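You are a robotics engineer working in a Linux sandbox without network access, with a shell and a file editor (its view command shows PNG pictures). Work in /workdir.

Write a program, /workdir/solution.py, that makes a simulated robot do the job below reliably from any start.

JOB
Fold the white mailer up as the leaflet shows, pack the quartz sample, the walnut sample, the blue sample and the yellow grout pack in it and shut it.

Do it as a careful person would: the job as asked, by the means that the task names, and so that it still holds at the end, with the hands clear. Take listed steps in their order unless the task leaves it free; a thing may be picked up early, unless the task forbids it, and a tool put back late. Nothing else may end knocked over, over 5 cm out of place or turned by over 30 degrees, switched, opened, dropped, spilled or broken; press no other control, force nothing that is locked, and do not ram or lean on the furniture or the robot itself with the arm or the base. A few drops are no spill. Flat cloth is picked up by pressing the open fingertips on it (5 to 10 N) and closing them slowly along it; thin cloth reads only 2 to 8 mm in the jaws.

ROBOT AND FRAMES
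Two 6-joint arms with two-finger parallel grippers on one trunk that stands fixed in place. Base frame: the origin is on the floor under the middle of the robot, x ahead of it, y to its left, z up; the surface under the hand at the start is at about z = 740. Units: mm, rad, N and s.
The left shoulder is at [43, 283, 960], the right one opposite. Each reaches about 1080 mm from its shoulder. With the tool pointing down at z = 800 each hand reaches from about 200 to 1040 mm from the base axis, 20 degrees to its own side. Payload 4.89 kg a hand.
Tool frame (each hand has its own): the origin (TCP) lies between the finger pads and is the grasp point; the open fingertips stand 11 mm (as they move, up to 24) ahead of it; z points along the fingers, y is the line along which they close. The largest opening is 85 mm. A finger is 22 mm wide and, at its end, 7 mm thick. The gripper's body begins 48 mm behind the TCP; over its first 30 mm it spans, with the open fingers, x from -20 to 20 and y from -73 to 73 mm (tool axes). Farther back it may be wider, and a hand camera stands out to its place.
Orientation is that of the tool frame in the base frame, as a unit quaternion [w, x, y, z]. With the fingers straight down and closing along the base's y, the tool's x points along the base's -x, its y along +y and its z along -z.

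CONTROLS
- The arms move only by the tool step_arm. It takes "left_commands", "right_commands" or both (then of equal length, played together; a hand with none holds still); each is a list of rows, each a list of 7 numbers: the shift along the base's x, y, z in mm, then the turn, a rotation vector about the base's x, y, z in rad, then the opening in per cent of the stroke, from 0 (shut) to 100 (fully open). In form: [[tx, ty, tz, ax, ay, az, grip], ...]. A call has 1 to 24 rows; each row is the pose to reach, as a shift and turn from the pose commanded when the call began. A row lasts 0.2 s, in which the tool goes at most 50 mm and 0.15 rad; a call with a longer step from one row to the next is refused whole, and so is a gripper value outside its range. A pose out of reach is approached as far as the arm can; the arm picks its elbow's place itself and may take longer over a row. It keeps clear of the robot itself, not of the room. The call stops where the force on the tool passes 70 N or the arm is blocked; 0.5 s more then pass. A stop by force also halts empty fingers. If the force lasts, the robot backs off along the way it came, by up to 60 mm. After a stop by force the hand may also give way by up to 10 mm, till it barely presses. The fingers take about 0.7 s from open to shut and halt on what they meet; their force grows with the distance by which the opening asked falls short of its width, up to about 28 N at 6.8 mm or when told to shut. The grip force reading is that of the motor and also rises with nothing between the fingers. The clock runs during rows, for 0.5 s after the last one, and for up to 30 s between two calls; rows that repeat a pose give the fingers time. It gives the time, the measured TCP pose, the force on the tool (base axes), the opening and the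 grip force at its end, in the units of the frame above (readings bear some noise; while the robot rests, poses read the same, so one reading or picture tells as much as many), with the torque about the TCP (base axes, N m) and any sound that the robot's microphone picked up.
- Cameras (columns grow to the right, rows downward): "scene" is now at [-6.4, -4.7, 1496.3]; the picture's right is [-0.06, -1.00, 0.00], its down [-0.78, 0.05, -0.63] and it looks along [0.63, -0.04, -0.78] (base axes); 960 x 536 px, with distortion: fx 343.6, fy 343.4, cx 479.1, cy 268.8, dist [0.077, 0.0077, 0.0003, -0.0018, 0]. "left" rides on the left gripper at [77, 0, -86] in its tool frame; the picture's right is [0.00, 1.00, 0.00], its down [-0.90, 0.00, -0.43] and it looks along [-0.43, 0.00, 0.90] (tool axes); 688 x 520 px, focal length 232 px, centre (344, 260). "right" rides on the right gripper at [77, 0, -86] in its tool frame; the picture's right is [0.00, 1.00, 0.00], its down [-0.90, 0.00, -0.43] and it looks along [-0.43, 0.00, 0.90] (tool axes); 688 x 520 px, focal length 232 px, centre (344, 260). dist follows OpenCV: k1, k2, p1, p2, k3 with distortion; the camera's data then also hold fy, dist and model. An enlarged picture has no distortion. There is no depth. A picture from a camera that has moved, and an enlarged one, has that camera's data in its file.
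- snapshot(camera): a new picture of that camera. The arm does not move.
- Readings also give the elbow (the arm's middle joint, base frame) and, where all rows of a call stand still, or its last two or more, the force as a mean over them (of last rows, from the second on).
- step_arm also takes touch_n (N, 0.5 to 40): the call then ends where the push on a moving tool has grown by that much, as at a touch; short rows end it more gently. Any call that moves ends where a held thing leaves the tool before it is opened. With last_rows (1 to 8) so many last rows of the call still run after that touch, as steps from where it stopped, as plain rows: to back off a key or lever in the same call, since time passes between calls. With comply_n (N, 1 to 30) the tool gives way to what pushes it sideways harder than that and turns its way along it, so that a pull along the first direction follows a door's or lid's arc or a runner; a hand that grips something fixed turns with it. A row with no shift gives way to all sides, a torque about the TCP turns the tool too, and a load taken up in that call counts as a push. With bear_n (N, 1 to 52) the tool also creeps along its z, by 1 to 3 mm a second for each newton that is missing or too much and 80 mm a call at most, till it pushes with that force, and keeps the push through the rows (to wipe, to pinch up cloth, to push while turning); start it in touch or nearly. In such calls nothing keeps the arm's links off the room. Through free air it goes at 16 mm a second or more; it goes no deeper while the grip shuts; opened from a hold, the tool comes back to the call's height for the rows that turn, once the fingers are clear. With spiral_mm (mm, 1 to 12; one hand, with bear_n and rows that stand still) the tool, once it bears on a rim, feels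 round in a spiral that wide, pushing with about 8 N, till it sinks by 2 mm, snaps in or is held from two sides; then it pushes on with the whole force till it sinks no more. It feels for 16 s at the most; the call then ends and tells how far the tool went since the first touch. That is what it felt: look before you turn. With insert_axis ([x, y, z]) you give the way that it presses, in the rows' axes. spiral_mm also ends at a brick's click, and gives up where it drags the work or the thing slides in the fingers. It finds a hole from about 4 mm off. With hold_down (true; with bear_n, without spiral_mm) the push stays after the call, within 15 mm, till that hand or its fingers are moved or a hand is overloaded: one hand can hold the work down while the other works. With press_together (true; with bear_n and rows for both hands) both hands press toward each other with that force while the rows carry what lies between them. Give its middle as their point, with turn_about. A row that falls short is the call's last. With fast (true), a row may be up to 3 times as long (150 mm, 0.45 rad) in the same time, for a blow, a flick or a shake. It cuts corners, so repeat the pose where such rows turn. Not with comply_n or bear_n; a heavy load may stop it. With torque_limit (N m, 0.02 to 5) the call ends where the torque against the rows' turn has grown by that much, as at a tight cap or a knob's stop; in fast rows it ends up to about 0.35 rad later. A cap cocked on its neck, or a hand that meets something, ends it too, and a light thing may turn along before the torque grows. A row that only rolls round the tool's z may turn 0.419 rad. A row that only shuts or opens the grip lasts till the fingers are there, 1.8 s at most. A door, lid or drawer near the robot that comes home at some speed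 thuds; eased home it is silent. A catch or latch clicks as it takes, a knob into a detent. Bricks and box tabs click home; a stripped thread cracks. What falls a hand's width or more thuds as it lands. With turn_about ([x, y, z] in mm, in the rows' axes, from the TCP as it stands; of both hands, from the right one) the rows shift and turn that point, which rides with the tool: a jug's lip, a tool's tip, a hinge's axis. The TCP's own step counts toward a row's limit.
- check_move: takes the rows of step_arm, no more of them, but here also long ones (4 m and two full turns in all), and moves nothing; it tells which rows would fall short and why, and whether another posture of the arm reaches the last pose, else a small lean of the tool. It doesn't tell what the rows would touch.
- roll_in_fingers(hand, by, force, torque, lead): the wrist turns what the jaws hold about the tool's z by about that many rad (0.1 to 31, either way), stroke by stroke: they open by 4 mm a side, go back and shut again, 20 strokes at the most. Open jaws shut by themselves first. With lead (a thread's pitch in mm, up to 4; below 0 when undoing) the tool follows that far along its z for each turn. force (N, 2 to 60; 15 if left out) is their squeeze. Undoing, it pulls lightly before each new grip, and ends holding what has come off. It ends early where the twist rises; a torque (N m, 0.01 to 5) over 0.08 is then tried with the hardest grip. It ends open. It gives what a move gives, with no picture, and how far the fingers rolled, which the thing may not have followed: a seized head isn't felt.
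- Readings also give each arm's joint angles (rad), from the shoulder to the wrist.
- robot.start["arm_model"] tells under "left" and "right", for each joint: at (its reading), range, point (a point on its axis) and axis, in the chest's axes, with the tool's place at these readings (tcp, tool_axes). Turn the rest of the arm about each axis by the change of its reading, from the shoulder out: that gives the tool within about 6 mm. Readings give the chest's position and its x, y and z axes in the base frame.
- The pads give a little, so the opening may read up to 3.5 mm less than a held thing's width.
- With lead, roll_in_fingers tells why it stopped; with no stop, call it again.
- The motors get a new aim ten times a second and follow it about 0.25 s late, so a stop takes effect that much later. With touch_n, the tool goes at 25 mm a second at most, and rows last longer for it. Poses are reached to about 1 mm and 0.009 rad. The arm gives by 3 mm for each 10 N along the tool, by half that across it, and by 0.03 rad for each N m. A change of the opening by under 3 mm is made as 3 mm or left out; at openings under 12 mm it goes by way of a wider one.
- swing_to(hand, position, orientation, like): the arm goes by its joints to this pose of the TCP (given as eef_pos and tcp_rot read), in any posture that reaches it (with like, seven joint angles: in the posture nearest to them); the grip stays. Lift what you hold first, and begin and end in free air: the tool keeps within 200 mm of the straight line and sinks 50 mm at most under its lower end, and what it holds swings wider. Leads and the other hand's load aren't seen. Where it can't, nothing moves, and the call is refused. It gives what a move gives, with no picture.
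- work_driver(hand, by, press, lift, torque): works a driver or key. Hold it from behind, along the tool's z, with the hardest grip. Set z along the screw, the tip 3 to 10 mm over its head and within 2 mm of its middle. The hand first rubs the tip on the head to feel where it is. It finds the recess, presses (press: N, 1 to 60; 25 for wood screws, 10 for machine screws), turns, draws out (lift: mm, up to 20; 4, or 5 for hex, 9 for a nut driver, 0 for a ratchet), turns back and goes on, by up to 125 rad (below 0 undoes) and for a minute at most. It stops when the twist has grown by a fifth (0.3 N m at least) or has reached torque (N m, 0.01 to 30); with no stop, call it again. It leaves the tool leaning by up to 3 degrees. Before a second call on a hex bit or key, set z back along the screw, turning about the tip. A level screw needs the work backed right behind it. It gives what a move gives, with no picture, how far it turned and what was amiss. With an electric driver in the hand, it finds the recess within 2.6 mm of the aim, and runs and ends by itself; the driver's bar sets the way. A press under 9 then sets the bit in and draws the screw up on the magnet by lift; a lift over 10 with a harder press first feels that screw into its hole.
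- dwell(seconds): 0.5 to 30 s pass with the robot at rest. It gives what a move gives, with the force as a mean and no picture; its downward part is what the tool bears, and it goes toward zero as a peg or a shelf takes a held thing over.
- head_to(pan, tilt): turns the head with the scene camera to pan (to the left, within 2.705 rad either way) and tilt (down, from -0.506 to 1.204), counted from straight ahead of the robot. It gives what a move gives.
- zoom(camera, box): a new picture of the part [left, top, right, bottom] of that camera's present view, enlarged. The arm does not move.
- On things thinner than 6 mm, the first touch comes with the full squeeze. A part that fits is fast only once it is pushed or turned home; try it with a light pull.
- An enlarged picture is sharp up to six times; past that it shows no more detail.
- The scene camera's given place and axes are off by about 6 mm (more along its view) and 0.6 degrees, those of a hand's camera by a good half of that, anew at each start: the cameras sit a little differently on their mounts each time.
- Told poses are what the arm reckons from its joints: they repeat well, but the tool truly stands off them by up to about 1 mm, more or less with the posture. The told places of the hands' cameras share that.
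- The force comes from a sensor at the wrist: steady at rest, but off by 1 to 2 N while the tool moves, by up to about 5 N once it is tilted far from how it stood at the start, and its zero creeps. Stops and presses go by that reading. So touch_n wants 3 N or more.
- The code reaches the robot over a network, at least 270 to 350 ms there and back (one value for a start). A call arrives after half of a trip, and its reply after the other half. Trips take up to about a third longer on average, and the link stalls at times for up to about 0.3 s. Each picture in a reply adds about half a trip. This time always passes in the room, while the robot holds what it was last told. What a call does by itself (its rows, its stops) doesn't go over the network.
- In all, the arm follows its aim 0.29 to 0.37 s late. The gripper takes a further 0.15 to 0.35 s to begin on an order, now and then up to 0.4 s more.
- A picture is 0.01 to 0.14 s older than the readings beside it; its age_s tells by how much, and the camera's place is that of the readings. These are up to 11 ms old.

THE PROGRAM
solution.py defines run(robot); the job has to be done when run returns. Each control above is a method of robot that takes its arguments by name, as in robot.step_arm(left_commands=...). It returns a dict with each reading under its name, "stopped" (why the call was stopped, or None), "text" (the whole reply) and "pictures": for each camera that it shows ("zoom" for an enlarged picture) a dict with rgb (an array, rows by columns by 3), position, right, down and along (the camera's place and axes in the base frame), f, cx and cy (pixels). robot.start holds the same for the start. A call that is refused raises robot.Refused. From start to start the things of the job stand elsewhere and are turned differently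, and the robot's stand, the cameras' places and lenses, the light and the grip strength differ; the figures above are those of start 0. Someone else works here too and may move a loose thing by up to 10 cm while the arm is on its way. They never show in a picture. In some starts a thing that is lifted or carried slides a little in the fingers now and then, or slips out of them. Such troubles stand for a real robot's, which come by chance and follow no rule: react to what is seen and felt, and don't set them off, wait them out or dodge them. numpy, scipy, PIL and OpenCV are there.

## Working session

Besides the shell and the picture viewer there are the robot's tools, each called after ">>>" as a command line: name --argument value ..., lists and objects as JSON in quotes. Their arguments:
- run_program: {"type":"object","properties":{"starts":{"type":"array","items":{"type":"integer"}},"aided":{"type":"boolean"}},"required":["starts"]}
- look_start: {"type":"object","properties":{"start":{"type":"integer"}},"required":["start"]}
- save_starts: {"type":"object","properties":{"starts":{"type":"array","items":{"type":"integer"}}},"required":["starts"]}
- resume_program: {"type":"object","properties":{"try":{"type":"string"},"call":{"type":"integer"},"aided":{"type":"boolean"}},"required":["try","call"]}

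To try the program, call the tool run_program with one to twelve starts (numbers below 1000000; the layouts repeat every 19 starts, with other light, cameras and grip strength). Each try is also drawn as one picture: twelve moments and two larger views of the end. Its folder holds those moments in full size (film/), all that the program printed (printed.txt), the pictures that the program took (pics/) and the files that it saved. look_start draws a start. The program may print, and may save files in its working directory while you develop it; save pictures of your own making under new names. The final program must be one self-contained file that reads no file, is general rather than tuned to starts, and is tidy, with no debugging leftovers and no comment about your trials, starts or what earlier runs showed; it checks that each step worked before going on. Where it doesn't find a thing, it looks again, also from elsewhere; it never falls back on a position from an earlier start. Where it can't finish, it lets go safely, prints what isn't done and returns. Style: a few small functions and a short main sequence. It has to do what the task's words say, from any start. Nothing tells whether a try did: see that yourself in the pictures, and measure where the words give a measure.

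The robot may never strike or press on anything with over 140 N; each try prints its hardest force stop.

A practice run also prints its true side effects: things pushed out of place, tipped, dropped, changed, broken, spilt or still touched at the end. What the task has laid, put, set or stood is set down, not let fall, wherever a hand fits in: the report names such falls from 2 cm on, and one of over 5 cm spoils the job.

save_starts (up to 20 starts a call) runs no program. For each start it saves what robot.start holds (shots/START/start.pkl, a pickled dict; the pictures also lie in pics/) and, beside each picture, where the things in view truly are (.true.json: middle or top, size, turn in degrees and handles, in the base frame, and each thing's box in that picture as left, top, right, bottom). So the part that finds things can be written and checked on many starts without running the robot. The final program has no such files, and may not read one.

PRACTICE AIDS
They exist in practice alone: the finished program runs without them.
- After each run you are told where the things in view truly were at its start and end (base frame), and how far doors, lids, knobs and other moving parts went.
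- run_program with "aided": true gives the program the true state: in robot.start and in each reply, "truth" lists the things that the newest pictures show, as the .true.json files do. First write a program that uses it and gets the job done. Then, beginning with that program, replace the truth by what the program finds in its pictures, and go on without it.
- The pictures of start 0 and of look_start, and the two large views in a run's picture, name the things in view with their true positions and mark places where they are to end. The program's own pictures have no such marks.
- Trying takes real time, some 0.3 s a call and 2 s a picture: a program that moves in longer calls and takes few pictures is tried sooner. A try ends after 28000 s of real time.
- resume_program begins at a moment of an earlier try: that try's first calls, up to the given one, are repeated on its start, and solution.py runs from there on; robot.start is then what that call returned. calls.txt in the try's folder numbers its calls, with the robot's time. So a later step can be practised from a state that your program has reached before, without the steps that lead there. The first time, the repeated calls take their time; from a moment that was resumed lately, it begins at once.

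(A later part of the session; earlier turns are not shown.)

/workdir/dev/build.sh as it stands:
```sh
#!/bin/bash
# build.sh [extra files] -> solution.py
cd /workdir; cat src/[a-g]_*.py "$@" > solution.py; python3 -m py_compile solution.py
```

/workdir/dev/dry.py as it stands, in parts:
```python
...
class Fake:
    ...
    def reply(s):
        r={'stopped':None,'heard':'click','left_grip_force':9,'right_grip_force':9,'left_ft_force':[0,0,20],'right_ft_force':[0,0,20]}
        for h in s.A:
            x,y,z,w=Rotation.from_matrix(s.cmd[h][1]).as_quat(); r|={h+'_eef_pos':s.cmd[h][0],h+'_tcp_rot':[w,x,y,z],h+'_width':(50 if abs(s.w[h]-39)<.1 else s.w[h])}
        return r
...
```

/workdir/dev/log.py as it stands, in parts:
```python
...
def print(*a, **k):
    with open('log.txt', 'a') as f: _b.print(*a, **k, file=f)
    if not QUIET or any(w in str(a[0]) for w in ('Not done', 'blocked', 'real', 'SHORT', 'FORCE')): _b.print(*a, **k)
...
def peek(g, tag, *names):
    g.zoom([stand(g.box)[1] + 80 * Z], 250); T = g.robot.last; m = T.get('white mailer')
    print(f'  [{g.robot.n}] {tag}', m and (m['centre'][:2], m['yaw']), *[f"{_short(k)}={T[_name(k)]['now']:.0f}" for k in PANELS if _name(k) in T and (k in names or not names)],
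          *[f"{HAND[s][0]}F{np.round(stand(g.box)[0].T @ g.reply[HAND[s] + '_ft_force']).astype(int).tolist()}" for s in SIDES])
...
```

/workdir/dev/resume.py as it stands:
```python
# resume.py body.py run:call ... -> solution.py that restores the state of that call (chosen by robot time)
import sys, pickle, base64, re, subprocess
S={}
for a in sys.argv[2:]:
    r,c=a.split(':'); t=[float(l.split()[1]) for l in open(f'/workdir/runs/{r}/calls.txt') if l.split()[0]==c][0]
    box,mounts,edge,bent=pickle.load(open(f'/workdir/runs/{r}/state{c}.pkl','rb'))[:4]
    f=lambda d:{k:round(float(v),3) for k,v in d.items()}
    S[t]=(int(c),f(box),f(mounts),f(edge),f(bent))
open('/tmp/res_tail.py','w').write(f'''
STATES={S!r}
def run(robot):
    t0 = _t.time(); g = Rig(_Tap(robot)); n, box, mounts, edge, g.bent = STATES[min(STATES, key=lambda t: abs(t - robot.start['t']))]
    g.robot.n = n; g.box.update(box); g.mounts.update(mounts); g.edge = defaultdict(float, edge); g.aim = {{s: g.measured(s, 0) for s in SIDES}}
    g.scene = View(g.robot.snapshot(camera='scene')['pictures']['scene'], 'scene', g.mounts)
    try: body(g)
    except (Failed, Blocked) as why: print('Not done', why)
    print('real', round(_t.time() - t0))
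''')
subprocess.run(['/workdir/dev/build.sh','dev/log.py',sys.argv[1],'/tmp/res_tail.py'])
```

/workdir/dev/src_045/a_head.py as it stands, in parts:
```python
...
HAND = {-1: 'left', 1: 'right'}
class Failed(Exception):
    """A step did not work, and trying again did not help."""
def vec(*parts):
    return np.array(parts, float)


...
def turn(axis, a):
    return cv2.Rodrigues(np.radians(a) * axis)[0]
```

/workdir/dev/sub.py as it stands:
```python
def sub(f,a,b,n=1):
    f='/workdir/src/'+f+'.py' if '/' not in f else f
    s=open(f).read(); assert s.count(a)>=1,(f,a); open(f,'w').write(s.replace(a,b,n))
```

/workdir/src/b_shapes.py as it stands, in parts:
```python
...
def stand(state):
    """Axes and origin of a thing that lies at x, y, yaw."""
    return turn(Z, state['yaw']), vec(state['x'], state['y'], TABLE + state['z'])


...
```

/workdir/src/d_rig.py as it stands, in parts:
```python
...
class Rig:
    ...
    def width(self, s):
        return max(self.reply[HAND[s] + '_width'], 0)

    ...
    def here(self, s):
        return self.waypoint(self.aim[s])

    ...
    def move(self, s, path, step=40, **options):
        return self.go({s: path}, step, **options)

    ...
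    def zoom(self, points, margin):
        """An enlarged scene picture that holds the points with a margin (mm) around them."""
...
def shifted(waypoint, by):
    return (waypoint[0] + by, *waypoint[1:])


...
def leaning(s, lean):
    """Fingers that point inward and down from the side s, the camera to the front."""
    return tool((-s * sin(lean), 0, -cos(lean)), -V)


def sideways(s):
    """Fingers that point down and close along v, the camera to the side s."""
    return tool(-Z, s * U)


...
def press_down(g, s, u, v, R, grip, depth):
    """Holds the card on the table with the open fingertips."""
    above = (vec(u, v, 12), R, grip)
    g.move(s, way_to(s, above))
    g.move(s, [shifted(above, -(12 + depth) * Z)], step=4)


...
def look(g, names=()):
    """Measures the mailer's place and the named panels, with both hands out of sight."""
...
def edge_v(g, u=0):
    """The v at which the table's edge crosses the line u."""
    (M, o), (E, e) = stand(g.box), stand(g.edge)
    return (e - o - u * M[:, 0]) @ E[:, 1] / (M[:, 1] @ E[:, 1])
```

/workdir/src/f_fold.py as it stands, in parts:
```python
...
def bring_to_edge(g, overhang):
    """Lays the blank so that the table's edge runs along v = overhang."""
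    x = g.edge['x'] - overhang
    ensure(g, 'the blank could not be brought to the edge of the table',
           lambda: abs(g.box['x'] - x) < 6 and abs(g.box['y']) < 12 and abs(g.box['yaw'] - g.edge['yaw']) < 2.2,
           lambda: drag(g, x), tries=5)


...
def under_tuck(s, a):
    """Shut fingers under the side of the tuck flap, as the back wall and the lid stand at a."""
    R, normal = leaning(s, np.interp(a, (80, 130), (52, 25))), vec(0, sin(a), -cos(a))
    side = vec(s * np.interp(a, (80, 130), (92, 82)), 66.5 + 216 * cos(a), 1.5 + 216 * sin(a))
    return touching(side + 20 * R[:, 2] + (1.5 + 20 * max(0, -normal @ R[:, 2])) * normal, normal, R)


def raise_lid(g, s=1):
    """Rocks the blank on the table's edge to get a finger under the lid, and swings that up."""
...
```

>>> resume_program --try "046_start212" --call 78 --aided true

```text
start 212: the program ran to its end; ended at 235 s after 13 calls; force stops 0; side effects: wj mailer is still touched; wj mailer flap is still touched; picture: runs/049_start212/film.png
truly, at the start (base frame, mm): white mailer middle [664.0, 4.0, 741.0], turned -74.0 degrees; quartz sample middle [523.0, 400.0, 750.0], turned -174.0 degrees; white mailer inside top [668.0, 5.0, 743.0], turned -74.0 degrees; walnut sample middle [666.0, 375.0, 749.0], turned 152.0 degrees; blue sample middle [552.0, -368.0, 749.0], turned 89.0 degrees; yellow grout pack middle [662.0, -278.0, 749.0], turned -52.0 degrees; white mailer left inner wall middle [601.0, 219.0, 741.0], turned to 0.0 degrees (shut 90.0, open 0.0); white mailer left wall top middle [612.0, 181.0, 741.0], turned to 0.0 degrees (shut 90.0, open 0.0); white mailer left outer wall middle [624.0, 143.0, 741.0], turned to -0.0 degrees (shut 90.0,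 open 0.0); white mailer left back ear middle [724.0, 162.0, 741.0], turned to 0.0 degrees (shut 90.0, open 0.0); white mailer left front ear middle [529.0, 105.0, 741.0], turned to -0.0 degrees (shut 90.0, open 0.0); white mailer right inner wall middle [727.0, -211.0, 741.0], turned to 0.0 degrees (shut 90.0, open 0.0); white mailer right wall top middle [716.0, -174.0, 741.0], turned to 0.0 degrees (shut 90.0, open 0.0); white mailer right front ear middle [604.0, -154.0, 741.0], turned to -0.0 degrees (shut 90.0, open 0.0); white mailer left lid wing middle [826.0, 181.0, 741.0], turned to 0.0 degrees (shut 90.0, open 0.0); white mailer right outer wall middle [705.0, -135.0, 741.0], turned to -0.0 degrees (shut 90.0, open 0.0)
truly, at the end (base frame, mm): white mailer middle [453.0, 1.0, 741.0], turned -89.0 degrees; quartz sample middle [523.0, 400.0, 750.0], turned -174.0 degrees; white mailer inside top [457.0, 1.0, 743.0], turned -89.0 degrees; walnut sample middle [665.0, 378.0, 749.0], turned 180.0 degrees; blue sample middle [555.0, -378.0, 749.0], turned 0.0 degrees; yellow grout pack middle [681.0, -378.0, 749.0], turned -1.0 degrees; white mailer back wall middle [542.0, 2.0, 771.0], turned to 53.0 degrees (shut 90.0, open 0.0); white mailer front wall middle [384.0, 0.0, 778.0], turned to 86.2 degrees (shut 90.0, open 0.0); white mailer right lid wing middle [594.0, -122.0, 859.0], turned to 0.0 degrees (shut 90.0, open 0.0); white mailer tuck flap middle [635.0, 4.0, 946.0], turned to 0.2 degrees (shut 90.0, open 0.0); white mailer lid middle [592.0, 3.0, 858.0], turned to 10.9 degrees (shut 90.0, open 0.0); white mailer left outer wall middle [451.0, 146.0, 742.0], turned to 0.0 degrees (shut 90.0, open 0.0); white mailer left back ear middle [539.0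, 137.0, 770.0], turned to 0.0 degrees (shut 90.0, open 0.0); white mailer right outer wall middle [455.0, -144.0, 741.0], turned to 0.0 degrees (shut 90.0, open 0.0); white mailer left front ear middle [373.0, 133.0, 776.0], turned to -19.2 degrees (shut 90.0, open 0.0); white mailer right back ear middle [543.0, -133.0, 770.0], turned to 0.0 degrees (shut 90.0, open 0.0)
truly, parts that move: white mailer left inner wall turns from 90 (shut) to 0 (open) degrees: 0 at the start, 0 to 0 on the way, -0 at the end; white mailer left wall top turns from 90 (shut) to 0 (open) degrees: 0 at the start, 0 to 0.1 on the way, 0.1 at the end; white mailer left outer wall turns from 90 (shut) to 0 (open) degrees: -0 at the start, -0 to -0 on the way, 0 at the end; white mailer left back ear turns from 90 (shut) to 0 (open) degrees: 0 at the start, 0 to 0 on the way, 0 at the end; white mailer left front ear turns from 90 (shut) to 0 (open) degrees: -0 at the start, -40.9 to -0 on the way, -19.2 at the end; white mailer right inner wall turns from 90 (shut) to 0 (open) degrees: 0 at the start, 0 to 0 on the way, 0 at the end; white mailer right wall top turns from 90 (shut) to 0 (open) degrees: 0 at the start, 0 to 0.1 on the way, 0.1 at the end; white mailer right front ear turns from 90 (shut) to 0 (open) degrees: -0 at the start, -40.9 to -0 on the way, -19.2 at the end
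> raise_lid
right[125. 280.  12.] F [-0.8, -0.5, -0.5] M [0.07, -0.1, -0.01] w 0.0 back/front 16.6 -17.1 z 1063.8
left[-10.   7.  12.] F [-0.8, -0.3, 0.0] M [0.03, -0.1, 0.01] w 68.4 back/front 1.6 -1.6 z 769.0
left[-10.   7.  -5.] F [-2.6, 3.6, 23.6] M [0.15, 0.13, 0.02] w 67.7 back/front 10.8 12.8 z 759.3
left[-10.   8.  -1.] F [-9.9, -0.7, 14.5] M [0.03, 0.5, 0.03] w 70.3 back/front 3.6 10.9 z 759.3
right[ 76. 280.  12.] F [-5.2, 2.3, 10.3] M [-0.08, 0.16, 0.0] w 70.1 back/front 4.6 5.7 z 759.2
left[-10.   7.  -5.] F [2.6, 2.1, 12.7] M [0.05, -0.45, -0.02] w 69.6 back/front 11.5 1.2 z 758.1
[ 76. 281.  18.] F [2.3, 2.2, 12.6] M [0.06, -0.47, 0.0] w 69.6 back/front 11.8 0.8 z 758.0
[ 76. 273.  53.] F [1.8, 2.2, 12.9] M [0.07, -0.41, 0.11] w 69.6 back/front 11.3 1.6 z 758.0
[ 76. 259.  87.] F [2.3, 1.8, 12.9] M [0.11, -0.37, 0.14] w 69.6 back/front 10.6 2.3 z 758.0
[ 76. 229. 133.] F [1.5, 2.2, 11.6] M [0.04, -0.33, 0.16] w 69.6 back/front 9.7 1.9 z 758.1
[ 76. 186. 169.] F [1.4, 2.0, 11.7] M [0.09, -0.34, 0.14] w 69.6 back/front 9.9 1.8 z 758.1
  [91] up ([453.0, 1.0], -89.0) B=53 lid=11 lF[-2, 1, 12] rF[0, -1, 1]
Not done stop
real 153
```

```bash
cd /workdir; cat > /tmp/body.py <<'EOF'

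QUIET = False
def body(g):
    s = 1; R = leaning(s, 52); g.folded = {('wall', -1)}
    def rocked(held, a):
        T, pivot = turn(U, a), edge_v(g) * V
        return pivot + T @ (held[0] - pivot), T @ held[1], held[2]
    def tell(tag):
        F, T, w = g.reply['left_ft_force'], g.reply['left_moment'], g.width(-1)
        d = -(T[1] + .1 + .022 * F[0]) / ((w + 7) / 2000)
        return f'{tag} {(F[2] + d) / 2:.0f}/{(F[2] - d) / 2:.0f} w{w:.1f};'
    for grip, v, d0, d1, most in ((80, 7, .5, 3, 12), (80, 7, 2, 2, 12), (90, 6, .5, 3, 12), (80, 2, .5, 3.5, 12), (65, 6, 1, 4, 12), (50, -3, 5, 5, 12)):
        g.move(s, [(vec(s * 240, 280, 100), R, 0), (vec(s * 125, 280, 60), R, 0), (vec(s * 125, 280, 12), R, 0)])
        press_down(g, -s, -s * 10, v, sideways(-s), grip, d0); o = [tell('press')]
        held = g.here(-s)
        g.move(-s, [rocked(held, most * a / 4) for a in (1, 2, 3, 4)]); o += [tell('rock')]
        g.zoom([stand(g.box)[1] + 80 * Z], 250); o += [f"tuck z {g.robot.last.get('tuck flap', {}).get('centre', [0, 0, 740])[2] - 740:.0f};"]
        g.move(s, [(vec(s * 76, 280, 12), R, 0)], step=15); o += [tell('in')]
        g.move(-s, [rocked(held, most * a / 4) for a in (3, 2, 1)] + [shifted(held, (d0 - d1) * Z)]); o += [tell('flat')]
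        g.move(s, [under_tuck(s, 10)], step=15); o += [tell('10')]
        g.move(s, [(vec(s * 76, 280, 12), R, 0)], step=15)
        g.move(-s, [rocked(held, most * a / 4) for a in (1, 2, 3, 4)])
        g.move(s, [(vec(s * 125, 280, 12), R, 0), (vec(s * 240, 280, 100), R, 0)], step=20)
        g.move(-s, [rocked(held, most * a / 4) for a in (3, 2, 1, 0)])
        print((grip, v, d0, d1), *o)
        look(g); bring_to_edge(g, -10)
EOF
python3 dev/resume.py /tmp/body.py 046_start212:78
```

```text
(no output)
```

>>> resume_program --try "046_start212" --call 78 --aided true

```text
start 212: the program ran to its end; ended at 438 s after 93 calls; force stops 0; side effects: none; picture: runs/050_start212/film.png
truly, at the start (base frame, mm): white mailer middle [664.0, 4.0, 741.0], turned -74.0 degrees; quartz sample middle [523.0, 400.0, 750.0], turned -174.0 degrees; white mailer inside top [668.0, 5.0, 743.0], turned -74.0 degrees; walnut sample middle [666.0, 375.0, 749.0], turned 152.0 degrees; blue sample middle [552.0, -368.0, 749.0], turned 89.0 degrees; yellow grout pack middle [662.0, -278.0, 749.0], turned -52.0 degrees; white mailer left inner wall middle [601.0, 219.0, 741.0], turned to 0.0 degrees (shut 90.0, open 0.0); white mailer left wall top middle [612.0, 181.0, 741.0], turned to 0.0 degrees (shut 90.0, open 0.0); white mailer left outer wall middle [624.0, 143.0, 741.0], turned to -0.0 degrees (shut 90.0, open 0.0); white mailer left back ear middle [724.0, 162.0, 741.0], turned to 0.0 degrees (shut 90.0, open 0.0); white mailer left front ear middle [529.0, 105.0, 741.0], turned to -0.0 degrees (shut 90.0, open 0.0); white mailer right inner wall middle [727.0, -211.0, 741.0], turned to 0.0 degrees (shut 90.0, open 0.0); white mailer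 right wall top middle [716.0, -174.0, 741.0], turned to 0.0 degrees (shut 90.0, open 0.0); white mailer right front ear middle [604.0, -154.0, 741.0], turned to -0.0 degrees (shut 90.0, open 0.0); white mailer left lid wing middle [826.0, 181.0, 741.0], turned to 0.0 degrees (shut 90.0, open 0.0); white mailer right outer wall middle [705.0, -135.0, 741.0], turned to -0.0 degrees (shut 90.0, open 0.0)
truly, at the end (base frame, mm): white mailer middle [454.0, 1.0, 742.0], turned -89.0 degrees; quartz sample middle [523.0, 400.0, 750.0], turned -174.0 degrees; white mailer inside top [458.0, 1.0, 743.0], turned -89.0 degrees; walnut sample middle [665.0, 378.0, 749.0], turned 180.0 degrees; blue sample middle [555.0, -378.0, 749.0], turned 0.0 degrees; yellow grout pack middle [681.0, -378.0, 749.0], turned -1.0 degrees; white mailer right inner wall middle [458.0, -223.0, 742.0], turned to 0.0 degrees (shut 90.0, open 0.0); white mailer left inner wall middle [451.0, 225.0, 742.0], turned to -0.0 degrees (shut 90.0, open 0.0); white mailer left wall top middle [451.0, 186.0, 742.0], turned to 0.1 degrees (shut 90.0, open 0.0); white mailer right wall top middle [458.0, -184.0, 742.0], turned to 0.1 degrees (shut 90.0, open 0.0)
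truly, parts that move: white mailer left inner wall turns from 90 (shut) to 0 (open) degrees: 0 at the start, 0 to 0 on the way, -0 at the end; white mailer left wall top turns from 90 (shut) to 0 (open) degrees: 0 at the start, 0 to 0.1 on the way, 0.1 at the end; white mailer left outer wall turns from 90 (shut) to 0 (open) degrees: -0 at the start, -0 to -0 on the way, 0 at the end; white mailer left back ear turns from 90 (shut) to 0 (open) degrees: 0 at the start, 0 to 0 on the way, 0 at the end; white mailer left front ear turns from 90 (shut) to 0 (open) degrees: -0 at the start, -19.2 to -0 on the way, -19.2 at the end; white mailer right inner wall turns from 90 (shut) to 0 (open) degrees: 0 at the start, 0 to 0 on the way, 0 at the end; white mailer right wall top turns from 90 (shut) to 0 (open) degrees: 0 at the start, 0 to 0.1 on the way, 0.1 at the end; white mailer right front ear turns from 90 (shut) to 0 (open) degrees: -0 at the start, -19.2 to -0 on the way, -19.2 at the end
  [91] STOP in row 3 (left hand): the held thing left the tool; the commanded pose is now the measured one
(80, 7, 0.5, 3) press 4/4 w68.9; rock 0/7 w69.1; tuck z 59; in -0/7 w69.1; flat 4/8 w68.4; 10 6/7 w68.4;
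[95] 245s (453.0,-0.6,-89.5) err(2,-2) [0.78, 0.79]
(80, 7, 2, 2) press 3/9 w69.1; rock 2/9 w69.1; tuck z 59; in 3/9 w69.1; flat 5/5 w69.1; 10 5/6 w68.9;
[110] 282s (453.5,-0.8,-89.4) err(2,-2) [0.77, 0.78]
(90, 6, 0.5, 3) press 5/8 w84.0; rock 2/7 w77.3; tuck z 60; in 2/6 w77.3; flat 6/7 w78.0; 10 6/7 w78.0;
[125] 320s (454.0,-0.8,-89.2) err(2,-2) [0.78, 0.78]
(80, 2, 0.5, 3.5) press 3/6 w68.9; rock 3/6 w68.9; tuck z 62; in 2/7 w68.9; flat 6/8 w69.6; 10 7/7 w69.6;
[140] 358s (454.1,-0.9,-89.2) err(2,-2) [0.79, 0.77]
  [150] STOP in row 4 (left hand): the held thing left the tool; the commanded pose is now the measured one
(65, 6, 1, 4) press 3/6 w55.9; rock 2/7 w55.9; tuck z 58; in 2/7 w55.9; flat 6/6 w57.6; 10 7/7 w54.7;
[156] 398s (454.7,-0.9,-88.9) err(2,-2) [0.76, 0.77]
(50, -3, 5, 5) press 9/9 w35.3; rock 4/12 w42.7; tuck z 37; in 6/11 w42.7; flat 8/8 w42.5; 10 9/7 w42.5;
[171] 437s (456.1,-0.9,-88.8) err(2,-2) [0.78, 0.78]
real 1043
```

```bash
cd /workdir; cat > /tmp/ed.py <<'EOF'
import sys; sys.path.insert(0,'/workdir/dev')
from sub import sub
sub('f_fold','press_down(g, -s, -s * 10, 7, sideways(-s), 80, 5)','press_down(g, -s, -s * 10, 5, sideways(-s), 80, 2)')
sub('f_fold','g.move(-s, [rocked(held, a) for a in (9, 6, 3, 0)])','g.move(-s, [rocked(held, a) for a in (9, 6, 3, 0)] + [shifted(held, -2 * Z)])')
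EOF
python3 /tmp/ed.py; cat > /tmp/body.py <<'EOF'

QUIET = False
def body(g):
    back = [('wall', 1), ('ear', -1, 1), ('ear', 1, 1)]
    g.folded = {('wall', -1)}
    _m = g.move
    def tell(tag):
        F, T, w = g.reply['left_ft_force'], g.reply['left_moment'], g.width(-1)
        d = -(T[1] + .1 + .022 * F[0]) / ((w + 7) / 2000)
        print(tag, 'F', F, 'M', T, 'w', w, 'back/front', round((F[2] + d) / 2, 1), round((F[2] - d) / 2, 1))
    def m(s, path, step=40, **k):
        if len(path) == 10:
            for p in path[:6]:
                _m(s, [p], step, **k); tell(str(np.round(p[0])))
            peek(g, 'up', ('wall', 1), 'lid'); raise Failed('stop')
        r = _m(s, path, step, **k); tell(HAND[s] + str(np.round(path[-1][0]))); return r
    g.move = m
    raise_lid(g)
EOF
python3 dev/resume.py /tmp/body.py 046_start212:78
```

```text
(no output)
```

>>> resume_program --try "046_start212" --call 78 --aided true

```text
start 212: the program ran to its end; ended at 238 s after 14 calls; force stops 0; side effects: wj mailer is still touched; wj mailer flap is still touched; picture: runs/051_start212/film.png
truly, at the start (base frame, mm): white mailer middle [664.0, 4.0, 741.0], turned -74.0 degrees; quartz sample middle [523.0, 400.0, 750.0], turned -174.0 degrees; white mailer inside top [668.0, 5.0, 743.0], turned -74.0 degrees; walnut sample middle [666.0, 375.0, 749.0], turned 152.0 degrees; blue sample middle [552.0, -368.0, 749.0], turned 89.0 degrees; yellow grout pack middle [662.0, -278.0, 749.0], turned -52.0 degrees; white mailer left inner wall middle [601.0, 219.0, 741.0], turned to 0.0 degrees (shut 90.0, open 0.0); white mailer left wall top middle [612.0, 181.0, 741.0], turned to 0.0 degrees (shut 90.0, open 0.0); white mailer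 left outer wall middle [624.0, 143.0, 741.0], turned to -0.0 degrees (shut 90.0, open 0.0); white mailer left back ear middle [724.0, 162.0, 741.0], turned to 0.0 degrees (shut 90.0, open 0.0); white mailer left front ear middle [529.0, 105.0, 741.0], turned to -0.0 degrees (shut 90.0, open 0.0); white mailer right inner wall middle [727.0, -211.0, 741.0], turned to 0.0 degrees (shut 90.0, open 0.0); white mailer right wall top middle [716.0, -174.0, 741.0], turned to 0.0 degrees (shut 90.0, open 0.0); white mailer right front ear middle [604.0, -154.0, 741.0], turned to -0.0 degrees (shut 90.0, open 0.0); white mailer left lid wing middle [826.0, 181.0, 741.0], turned to 0.0 degrees (shut 90.0, open 0.0); white mailer right outer wall middle [705.0, -135.0, 741.0], turned to -0.0 degrees (shut 90.0, open 0.0)
truly, at the end (base frame, mm): white mailer middle [450.0, 1.0, 742.0], turned -90.0 degrees; quartz sample middle [523.0, 400.0, 750.0], turned -174.0 degrees; white mailer inside top [454.0, 1.0, 743.0], turned -90.0 degrees; walnut sample middle [665.0, 378.0, 749.0], turned 180.0 degrees; blue sample middle [555.0, -378.0, 749.0], turned 0.0 degrees; yellow grout pack middle [681.0, -378.0, 749.0], turned -1.0 degrees; white mailer back wall middle [531.0, 1.0, 776.0], turned to 66.6 degrees (shut 90.0, open 0.0); white mailer front wall middle [381.0, 1.0, 777.0], turned to 86.1 degrees (shut 90.0, open 0.0); white mailer right lid wing middle [559.0, -124.0, 873.0], turned to 0.0 degrees (shut 90.0, open 0.0); white mailer tuck flap middle [580.0, 1.0, 968.0], turned to 0.4 degrees (shut 90.0, open 0.0); white mailer lid middle [559.0, 1.0, 873.0], turned to 10.2 degrees (shut 90.0, open 0.0); white mailer left outer wall middle [450.0, 146.0, 742.0], turned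 to 0.0 degrees (shut 90.0, open 0.0); white mailer left back ear middle [530.0, 136.0, 775.0], turned to 0.0 degrees (shut 90.0, open 0.0); white mailer right outer wall middle [450.0, -144.0, 742.0], turned to 0.0 degrees (shut 90.0, open 0.0); white mailer left front ear middle [371.0, 134.0, 775.0], turned to -19.2 degrees (shut 90.0, open 0.0); white mailer right back ear middle [530.0, -134.0, 775.0], turned to 0.0 degrees (shut 90.0, open 0.0)
truly, parts that move: white mailer left inner wall turns from 90 (shut) to 0 (open) degrees: 0 at the start, 0 to 0 on the way, -0 at the end; white mailer left wall top turns from 90 (shut) to 0 (open) degrees: 0 at the start, 0 to 0.1 on the way, 0.1 at the end; white mailer left outer wall turns from 90 (shut) to 0 (open) degrees: -0 at the start, -0 to -0 on the way, 0 at the end; white mailer left back ear turns from 90 (shut) to 0 (open) degrees: 0 at the start, 0 to 0 on the way, 0 at the end; white mailer left front ear turns from 90 (shut) to 0 (open) degrees: -0 at the start, -19.2 to -0 on the way, -19.2 at the end; white mailer right inner wall turns from 90 (shut) to 0 (open) degrees: 0 at the start, 0 to 0 on the way, 0 at the end; white mailer right wall top turns from 90 (shut) to 0 (open) degrees: 0 at the start, 0 to 0.1 on the way, 0.1 at the end; white mailer right front ear turns from 90 (shut) to 0 (open) degrees: -0 at the start, -19.2 to -0 on the way, -19.2 at the end
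> raise_lid
right[125. 280.  12.] F [-0.7, -0.2, -0.2] M [0.03, -0.08, 0.0] w 0.0 back/front -0.8 0.6
left[-10.   5.  12.] F [-0.6, -0.2, -0.3] M [0.02, -0.07, 0.01] w 68.4 back/front -0.4 0.1
left[-10.   5.  -2.] F [-2.1, 2.5, 17.4] M [0.08, 0.04, -0.03] w 60.0 back/front 7.3 10.1
left[-10.   5.   2.] F [-3.9, -0.4, 10.7] M [-0.14, 0.18, -0.03] w 69.1 back/front 2.8 7.9
right[ 76. 280.  12.] F [-5.3, 2.8, 12.0] M [-0.11, 0.25, -0.01] w 69.1 back/front 2.9 9.1
left[-10.   5.  -4.] F [-2.1, -0.7, 14.2] M [0.0, -0.01, 0.03] w 69.6 back/front 6.5 7.7
[ 76. 281.  18.] F [-2.1, -0.6, 14.1] M [0.0, -0.04, 0.03] w 69.6 back/front 6.9 7.2
[ 76. 273.  53.] F [-1.2, 2.9, 15.5] M [0.04, -0.15, 0.04] w 70.1 back/front 8.7 6.8
[ 76. 259.  87.] F [-2.7, 3.1, 16.9] M [0.06, -0.09, 0.25] w 68.9 back/front 9.1 7.8
[ 76. 229. 133.] F [-2.3, 3.2, 16.8] M [0.04, -0.05, 0.23] w 68.9 back/front 8.4 8.4
[ 76. 186. 169.] F [-1.5, -0.2, 15.7] M [-0.02, 0.03, -0.02] w 67.9 back/front 6.6 9.1
[ 76. 135. 194.] F [-1.0, -0.3, 15.5] M [0.01, -0.04, -0.02] w 67.9 back/front 7.2 8.3
  [92] up ([450.0, 1.0], -90.0) B=67 lid=10 lF[0, -1, 16] rF[0, -1, 1]
Not done stop
real 144
```

```bash
cd /workdir; python3 dev/dry.py 1 16; dev/build.sh; cp solution.py dev/solution_052.py; diff dev/solution_045.py solution.py
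```

```text
start 1 edge 390 time 854 calls 249
start 16 edge 540 time 814 calls 230
116c116,117
<     """The mailer's shape; a state holds its place and the angle of each panel."""
---
>     """The mailer's shape; a state holds its place, the angle of each panel, and how far the base is
>     tipped up about its back crease."""
122,123c123,124
<         R, o = stand(state)
<         parts = {None: (R, o + 1.5 * Z)}
---
>         (R, o), T = stand(state), turn(U, -state['tip'])
>         parts = {None: (R @ T, o + 1.5 * Z + 66.5 * R @ (V - T @ V))}
594,595c595,596
< def clamp(g, s, u=70):
<     press_down(g, s, s * u, -3, sideways(s), 50, 5)
---
> def clamp(g, s):
>     press_down(g, s, s * 70, -3, sideways(s), 50, 5)
617c618,619
<     angles = {name: 3 for name in (*names, *WALLS) if box[name]}
---
>     box['tip'] *= box['wall', 1] < 45
>     angles = {name: 3 for name in (*names, *WALLS, 'tip') if box[name]}
620a623,629
> def find_again(g, names):
>     """Looks for the mailer farther around. Till its back wall stands, it may have tipped back onto the lid."""
>     view, tips = g.zoom(corners(g.box), 160), (0, 8, 16, 24) if ('wall', 1) in set(names) - g.folded else ()
>     guesses = [g.box.copy()] + [g.box | {'tip': a, ('wall', 1): a} for a in tips]
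>     return max(guesses, key=lambda box: search(view, MAILER, box, 128, 40, 8))
> 
> 
629,631c638
<         box = defaultdict(float, g.box)
<         search(g.zoom(corners(box), 160), MAILER, box, 128, 40, 8)
<         best = max(best, measure(g, box, names), key=lambda b: b[0])
---
>         best = max(best, measure(g, find_again(g, names), names), key=lambda b: b[0])
902c909,910
<     if g.box['wall', 1] < 12:
---
>     bring_to_edge(g, -10)
>     if g.box['wall', 1] - g.box['tip'] < 12:
904c912
<         clamp(g, -s, 10)
---
>         press_down(g, -s, -s * 10, 5, sideways(-s), 80, 2)
908c916
<         g.move(-s, [rocked(held, a) for a in (9, 6, 3, 0)])
---
>         g.move(-s, [rocked(held, a) for a in (9, 6, 3, 0)] + [shifted(held, -2 * Z)])
919c927
<     g.box['wall', 1] = 72
---
>     g.box.update({('wall', 1): 72, 'tip': 0})
```

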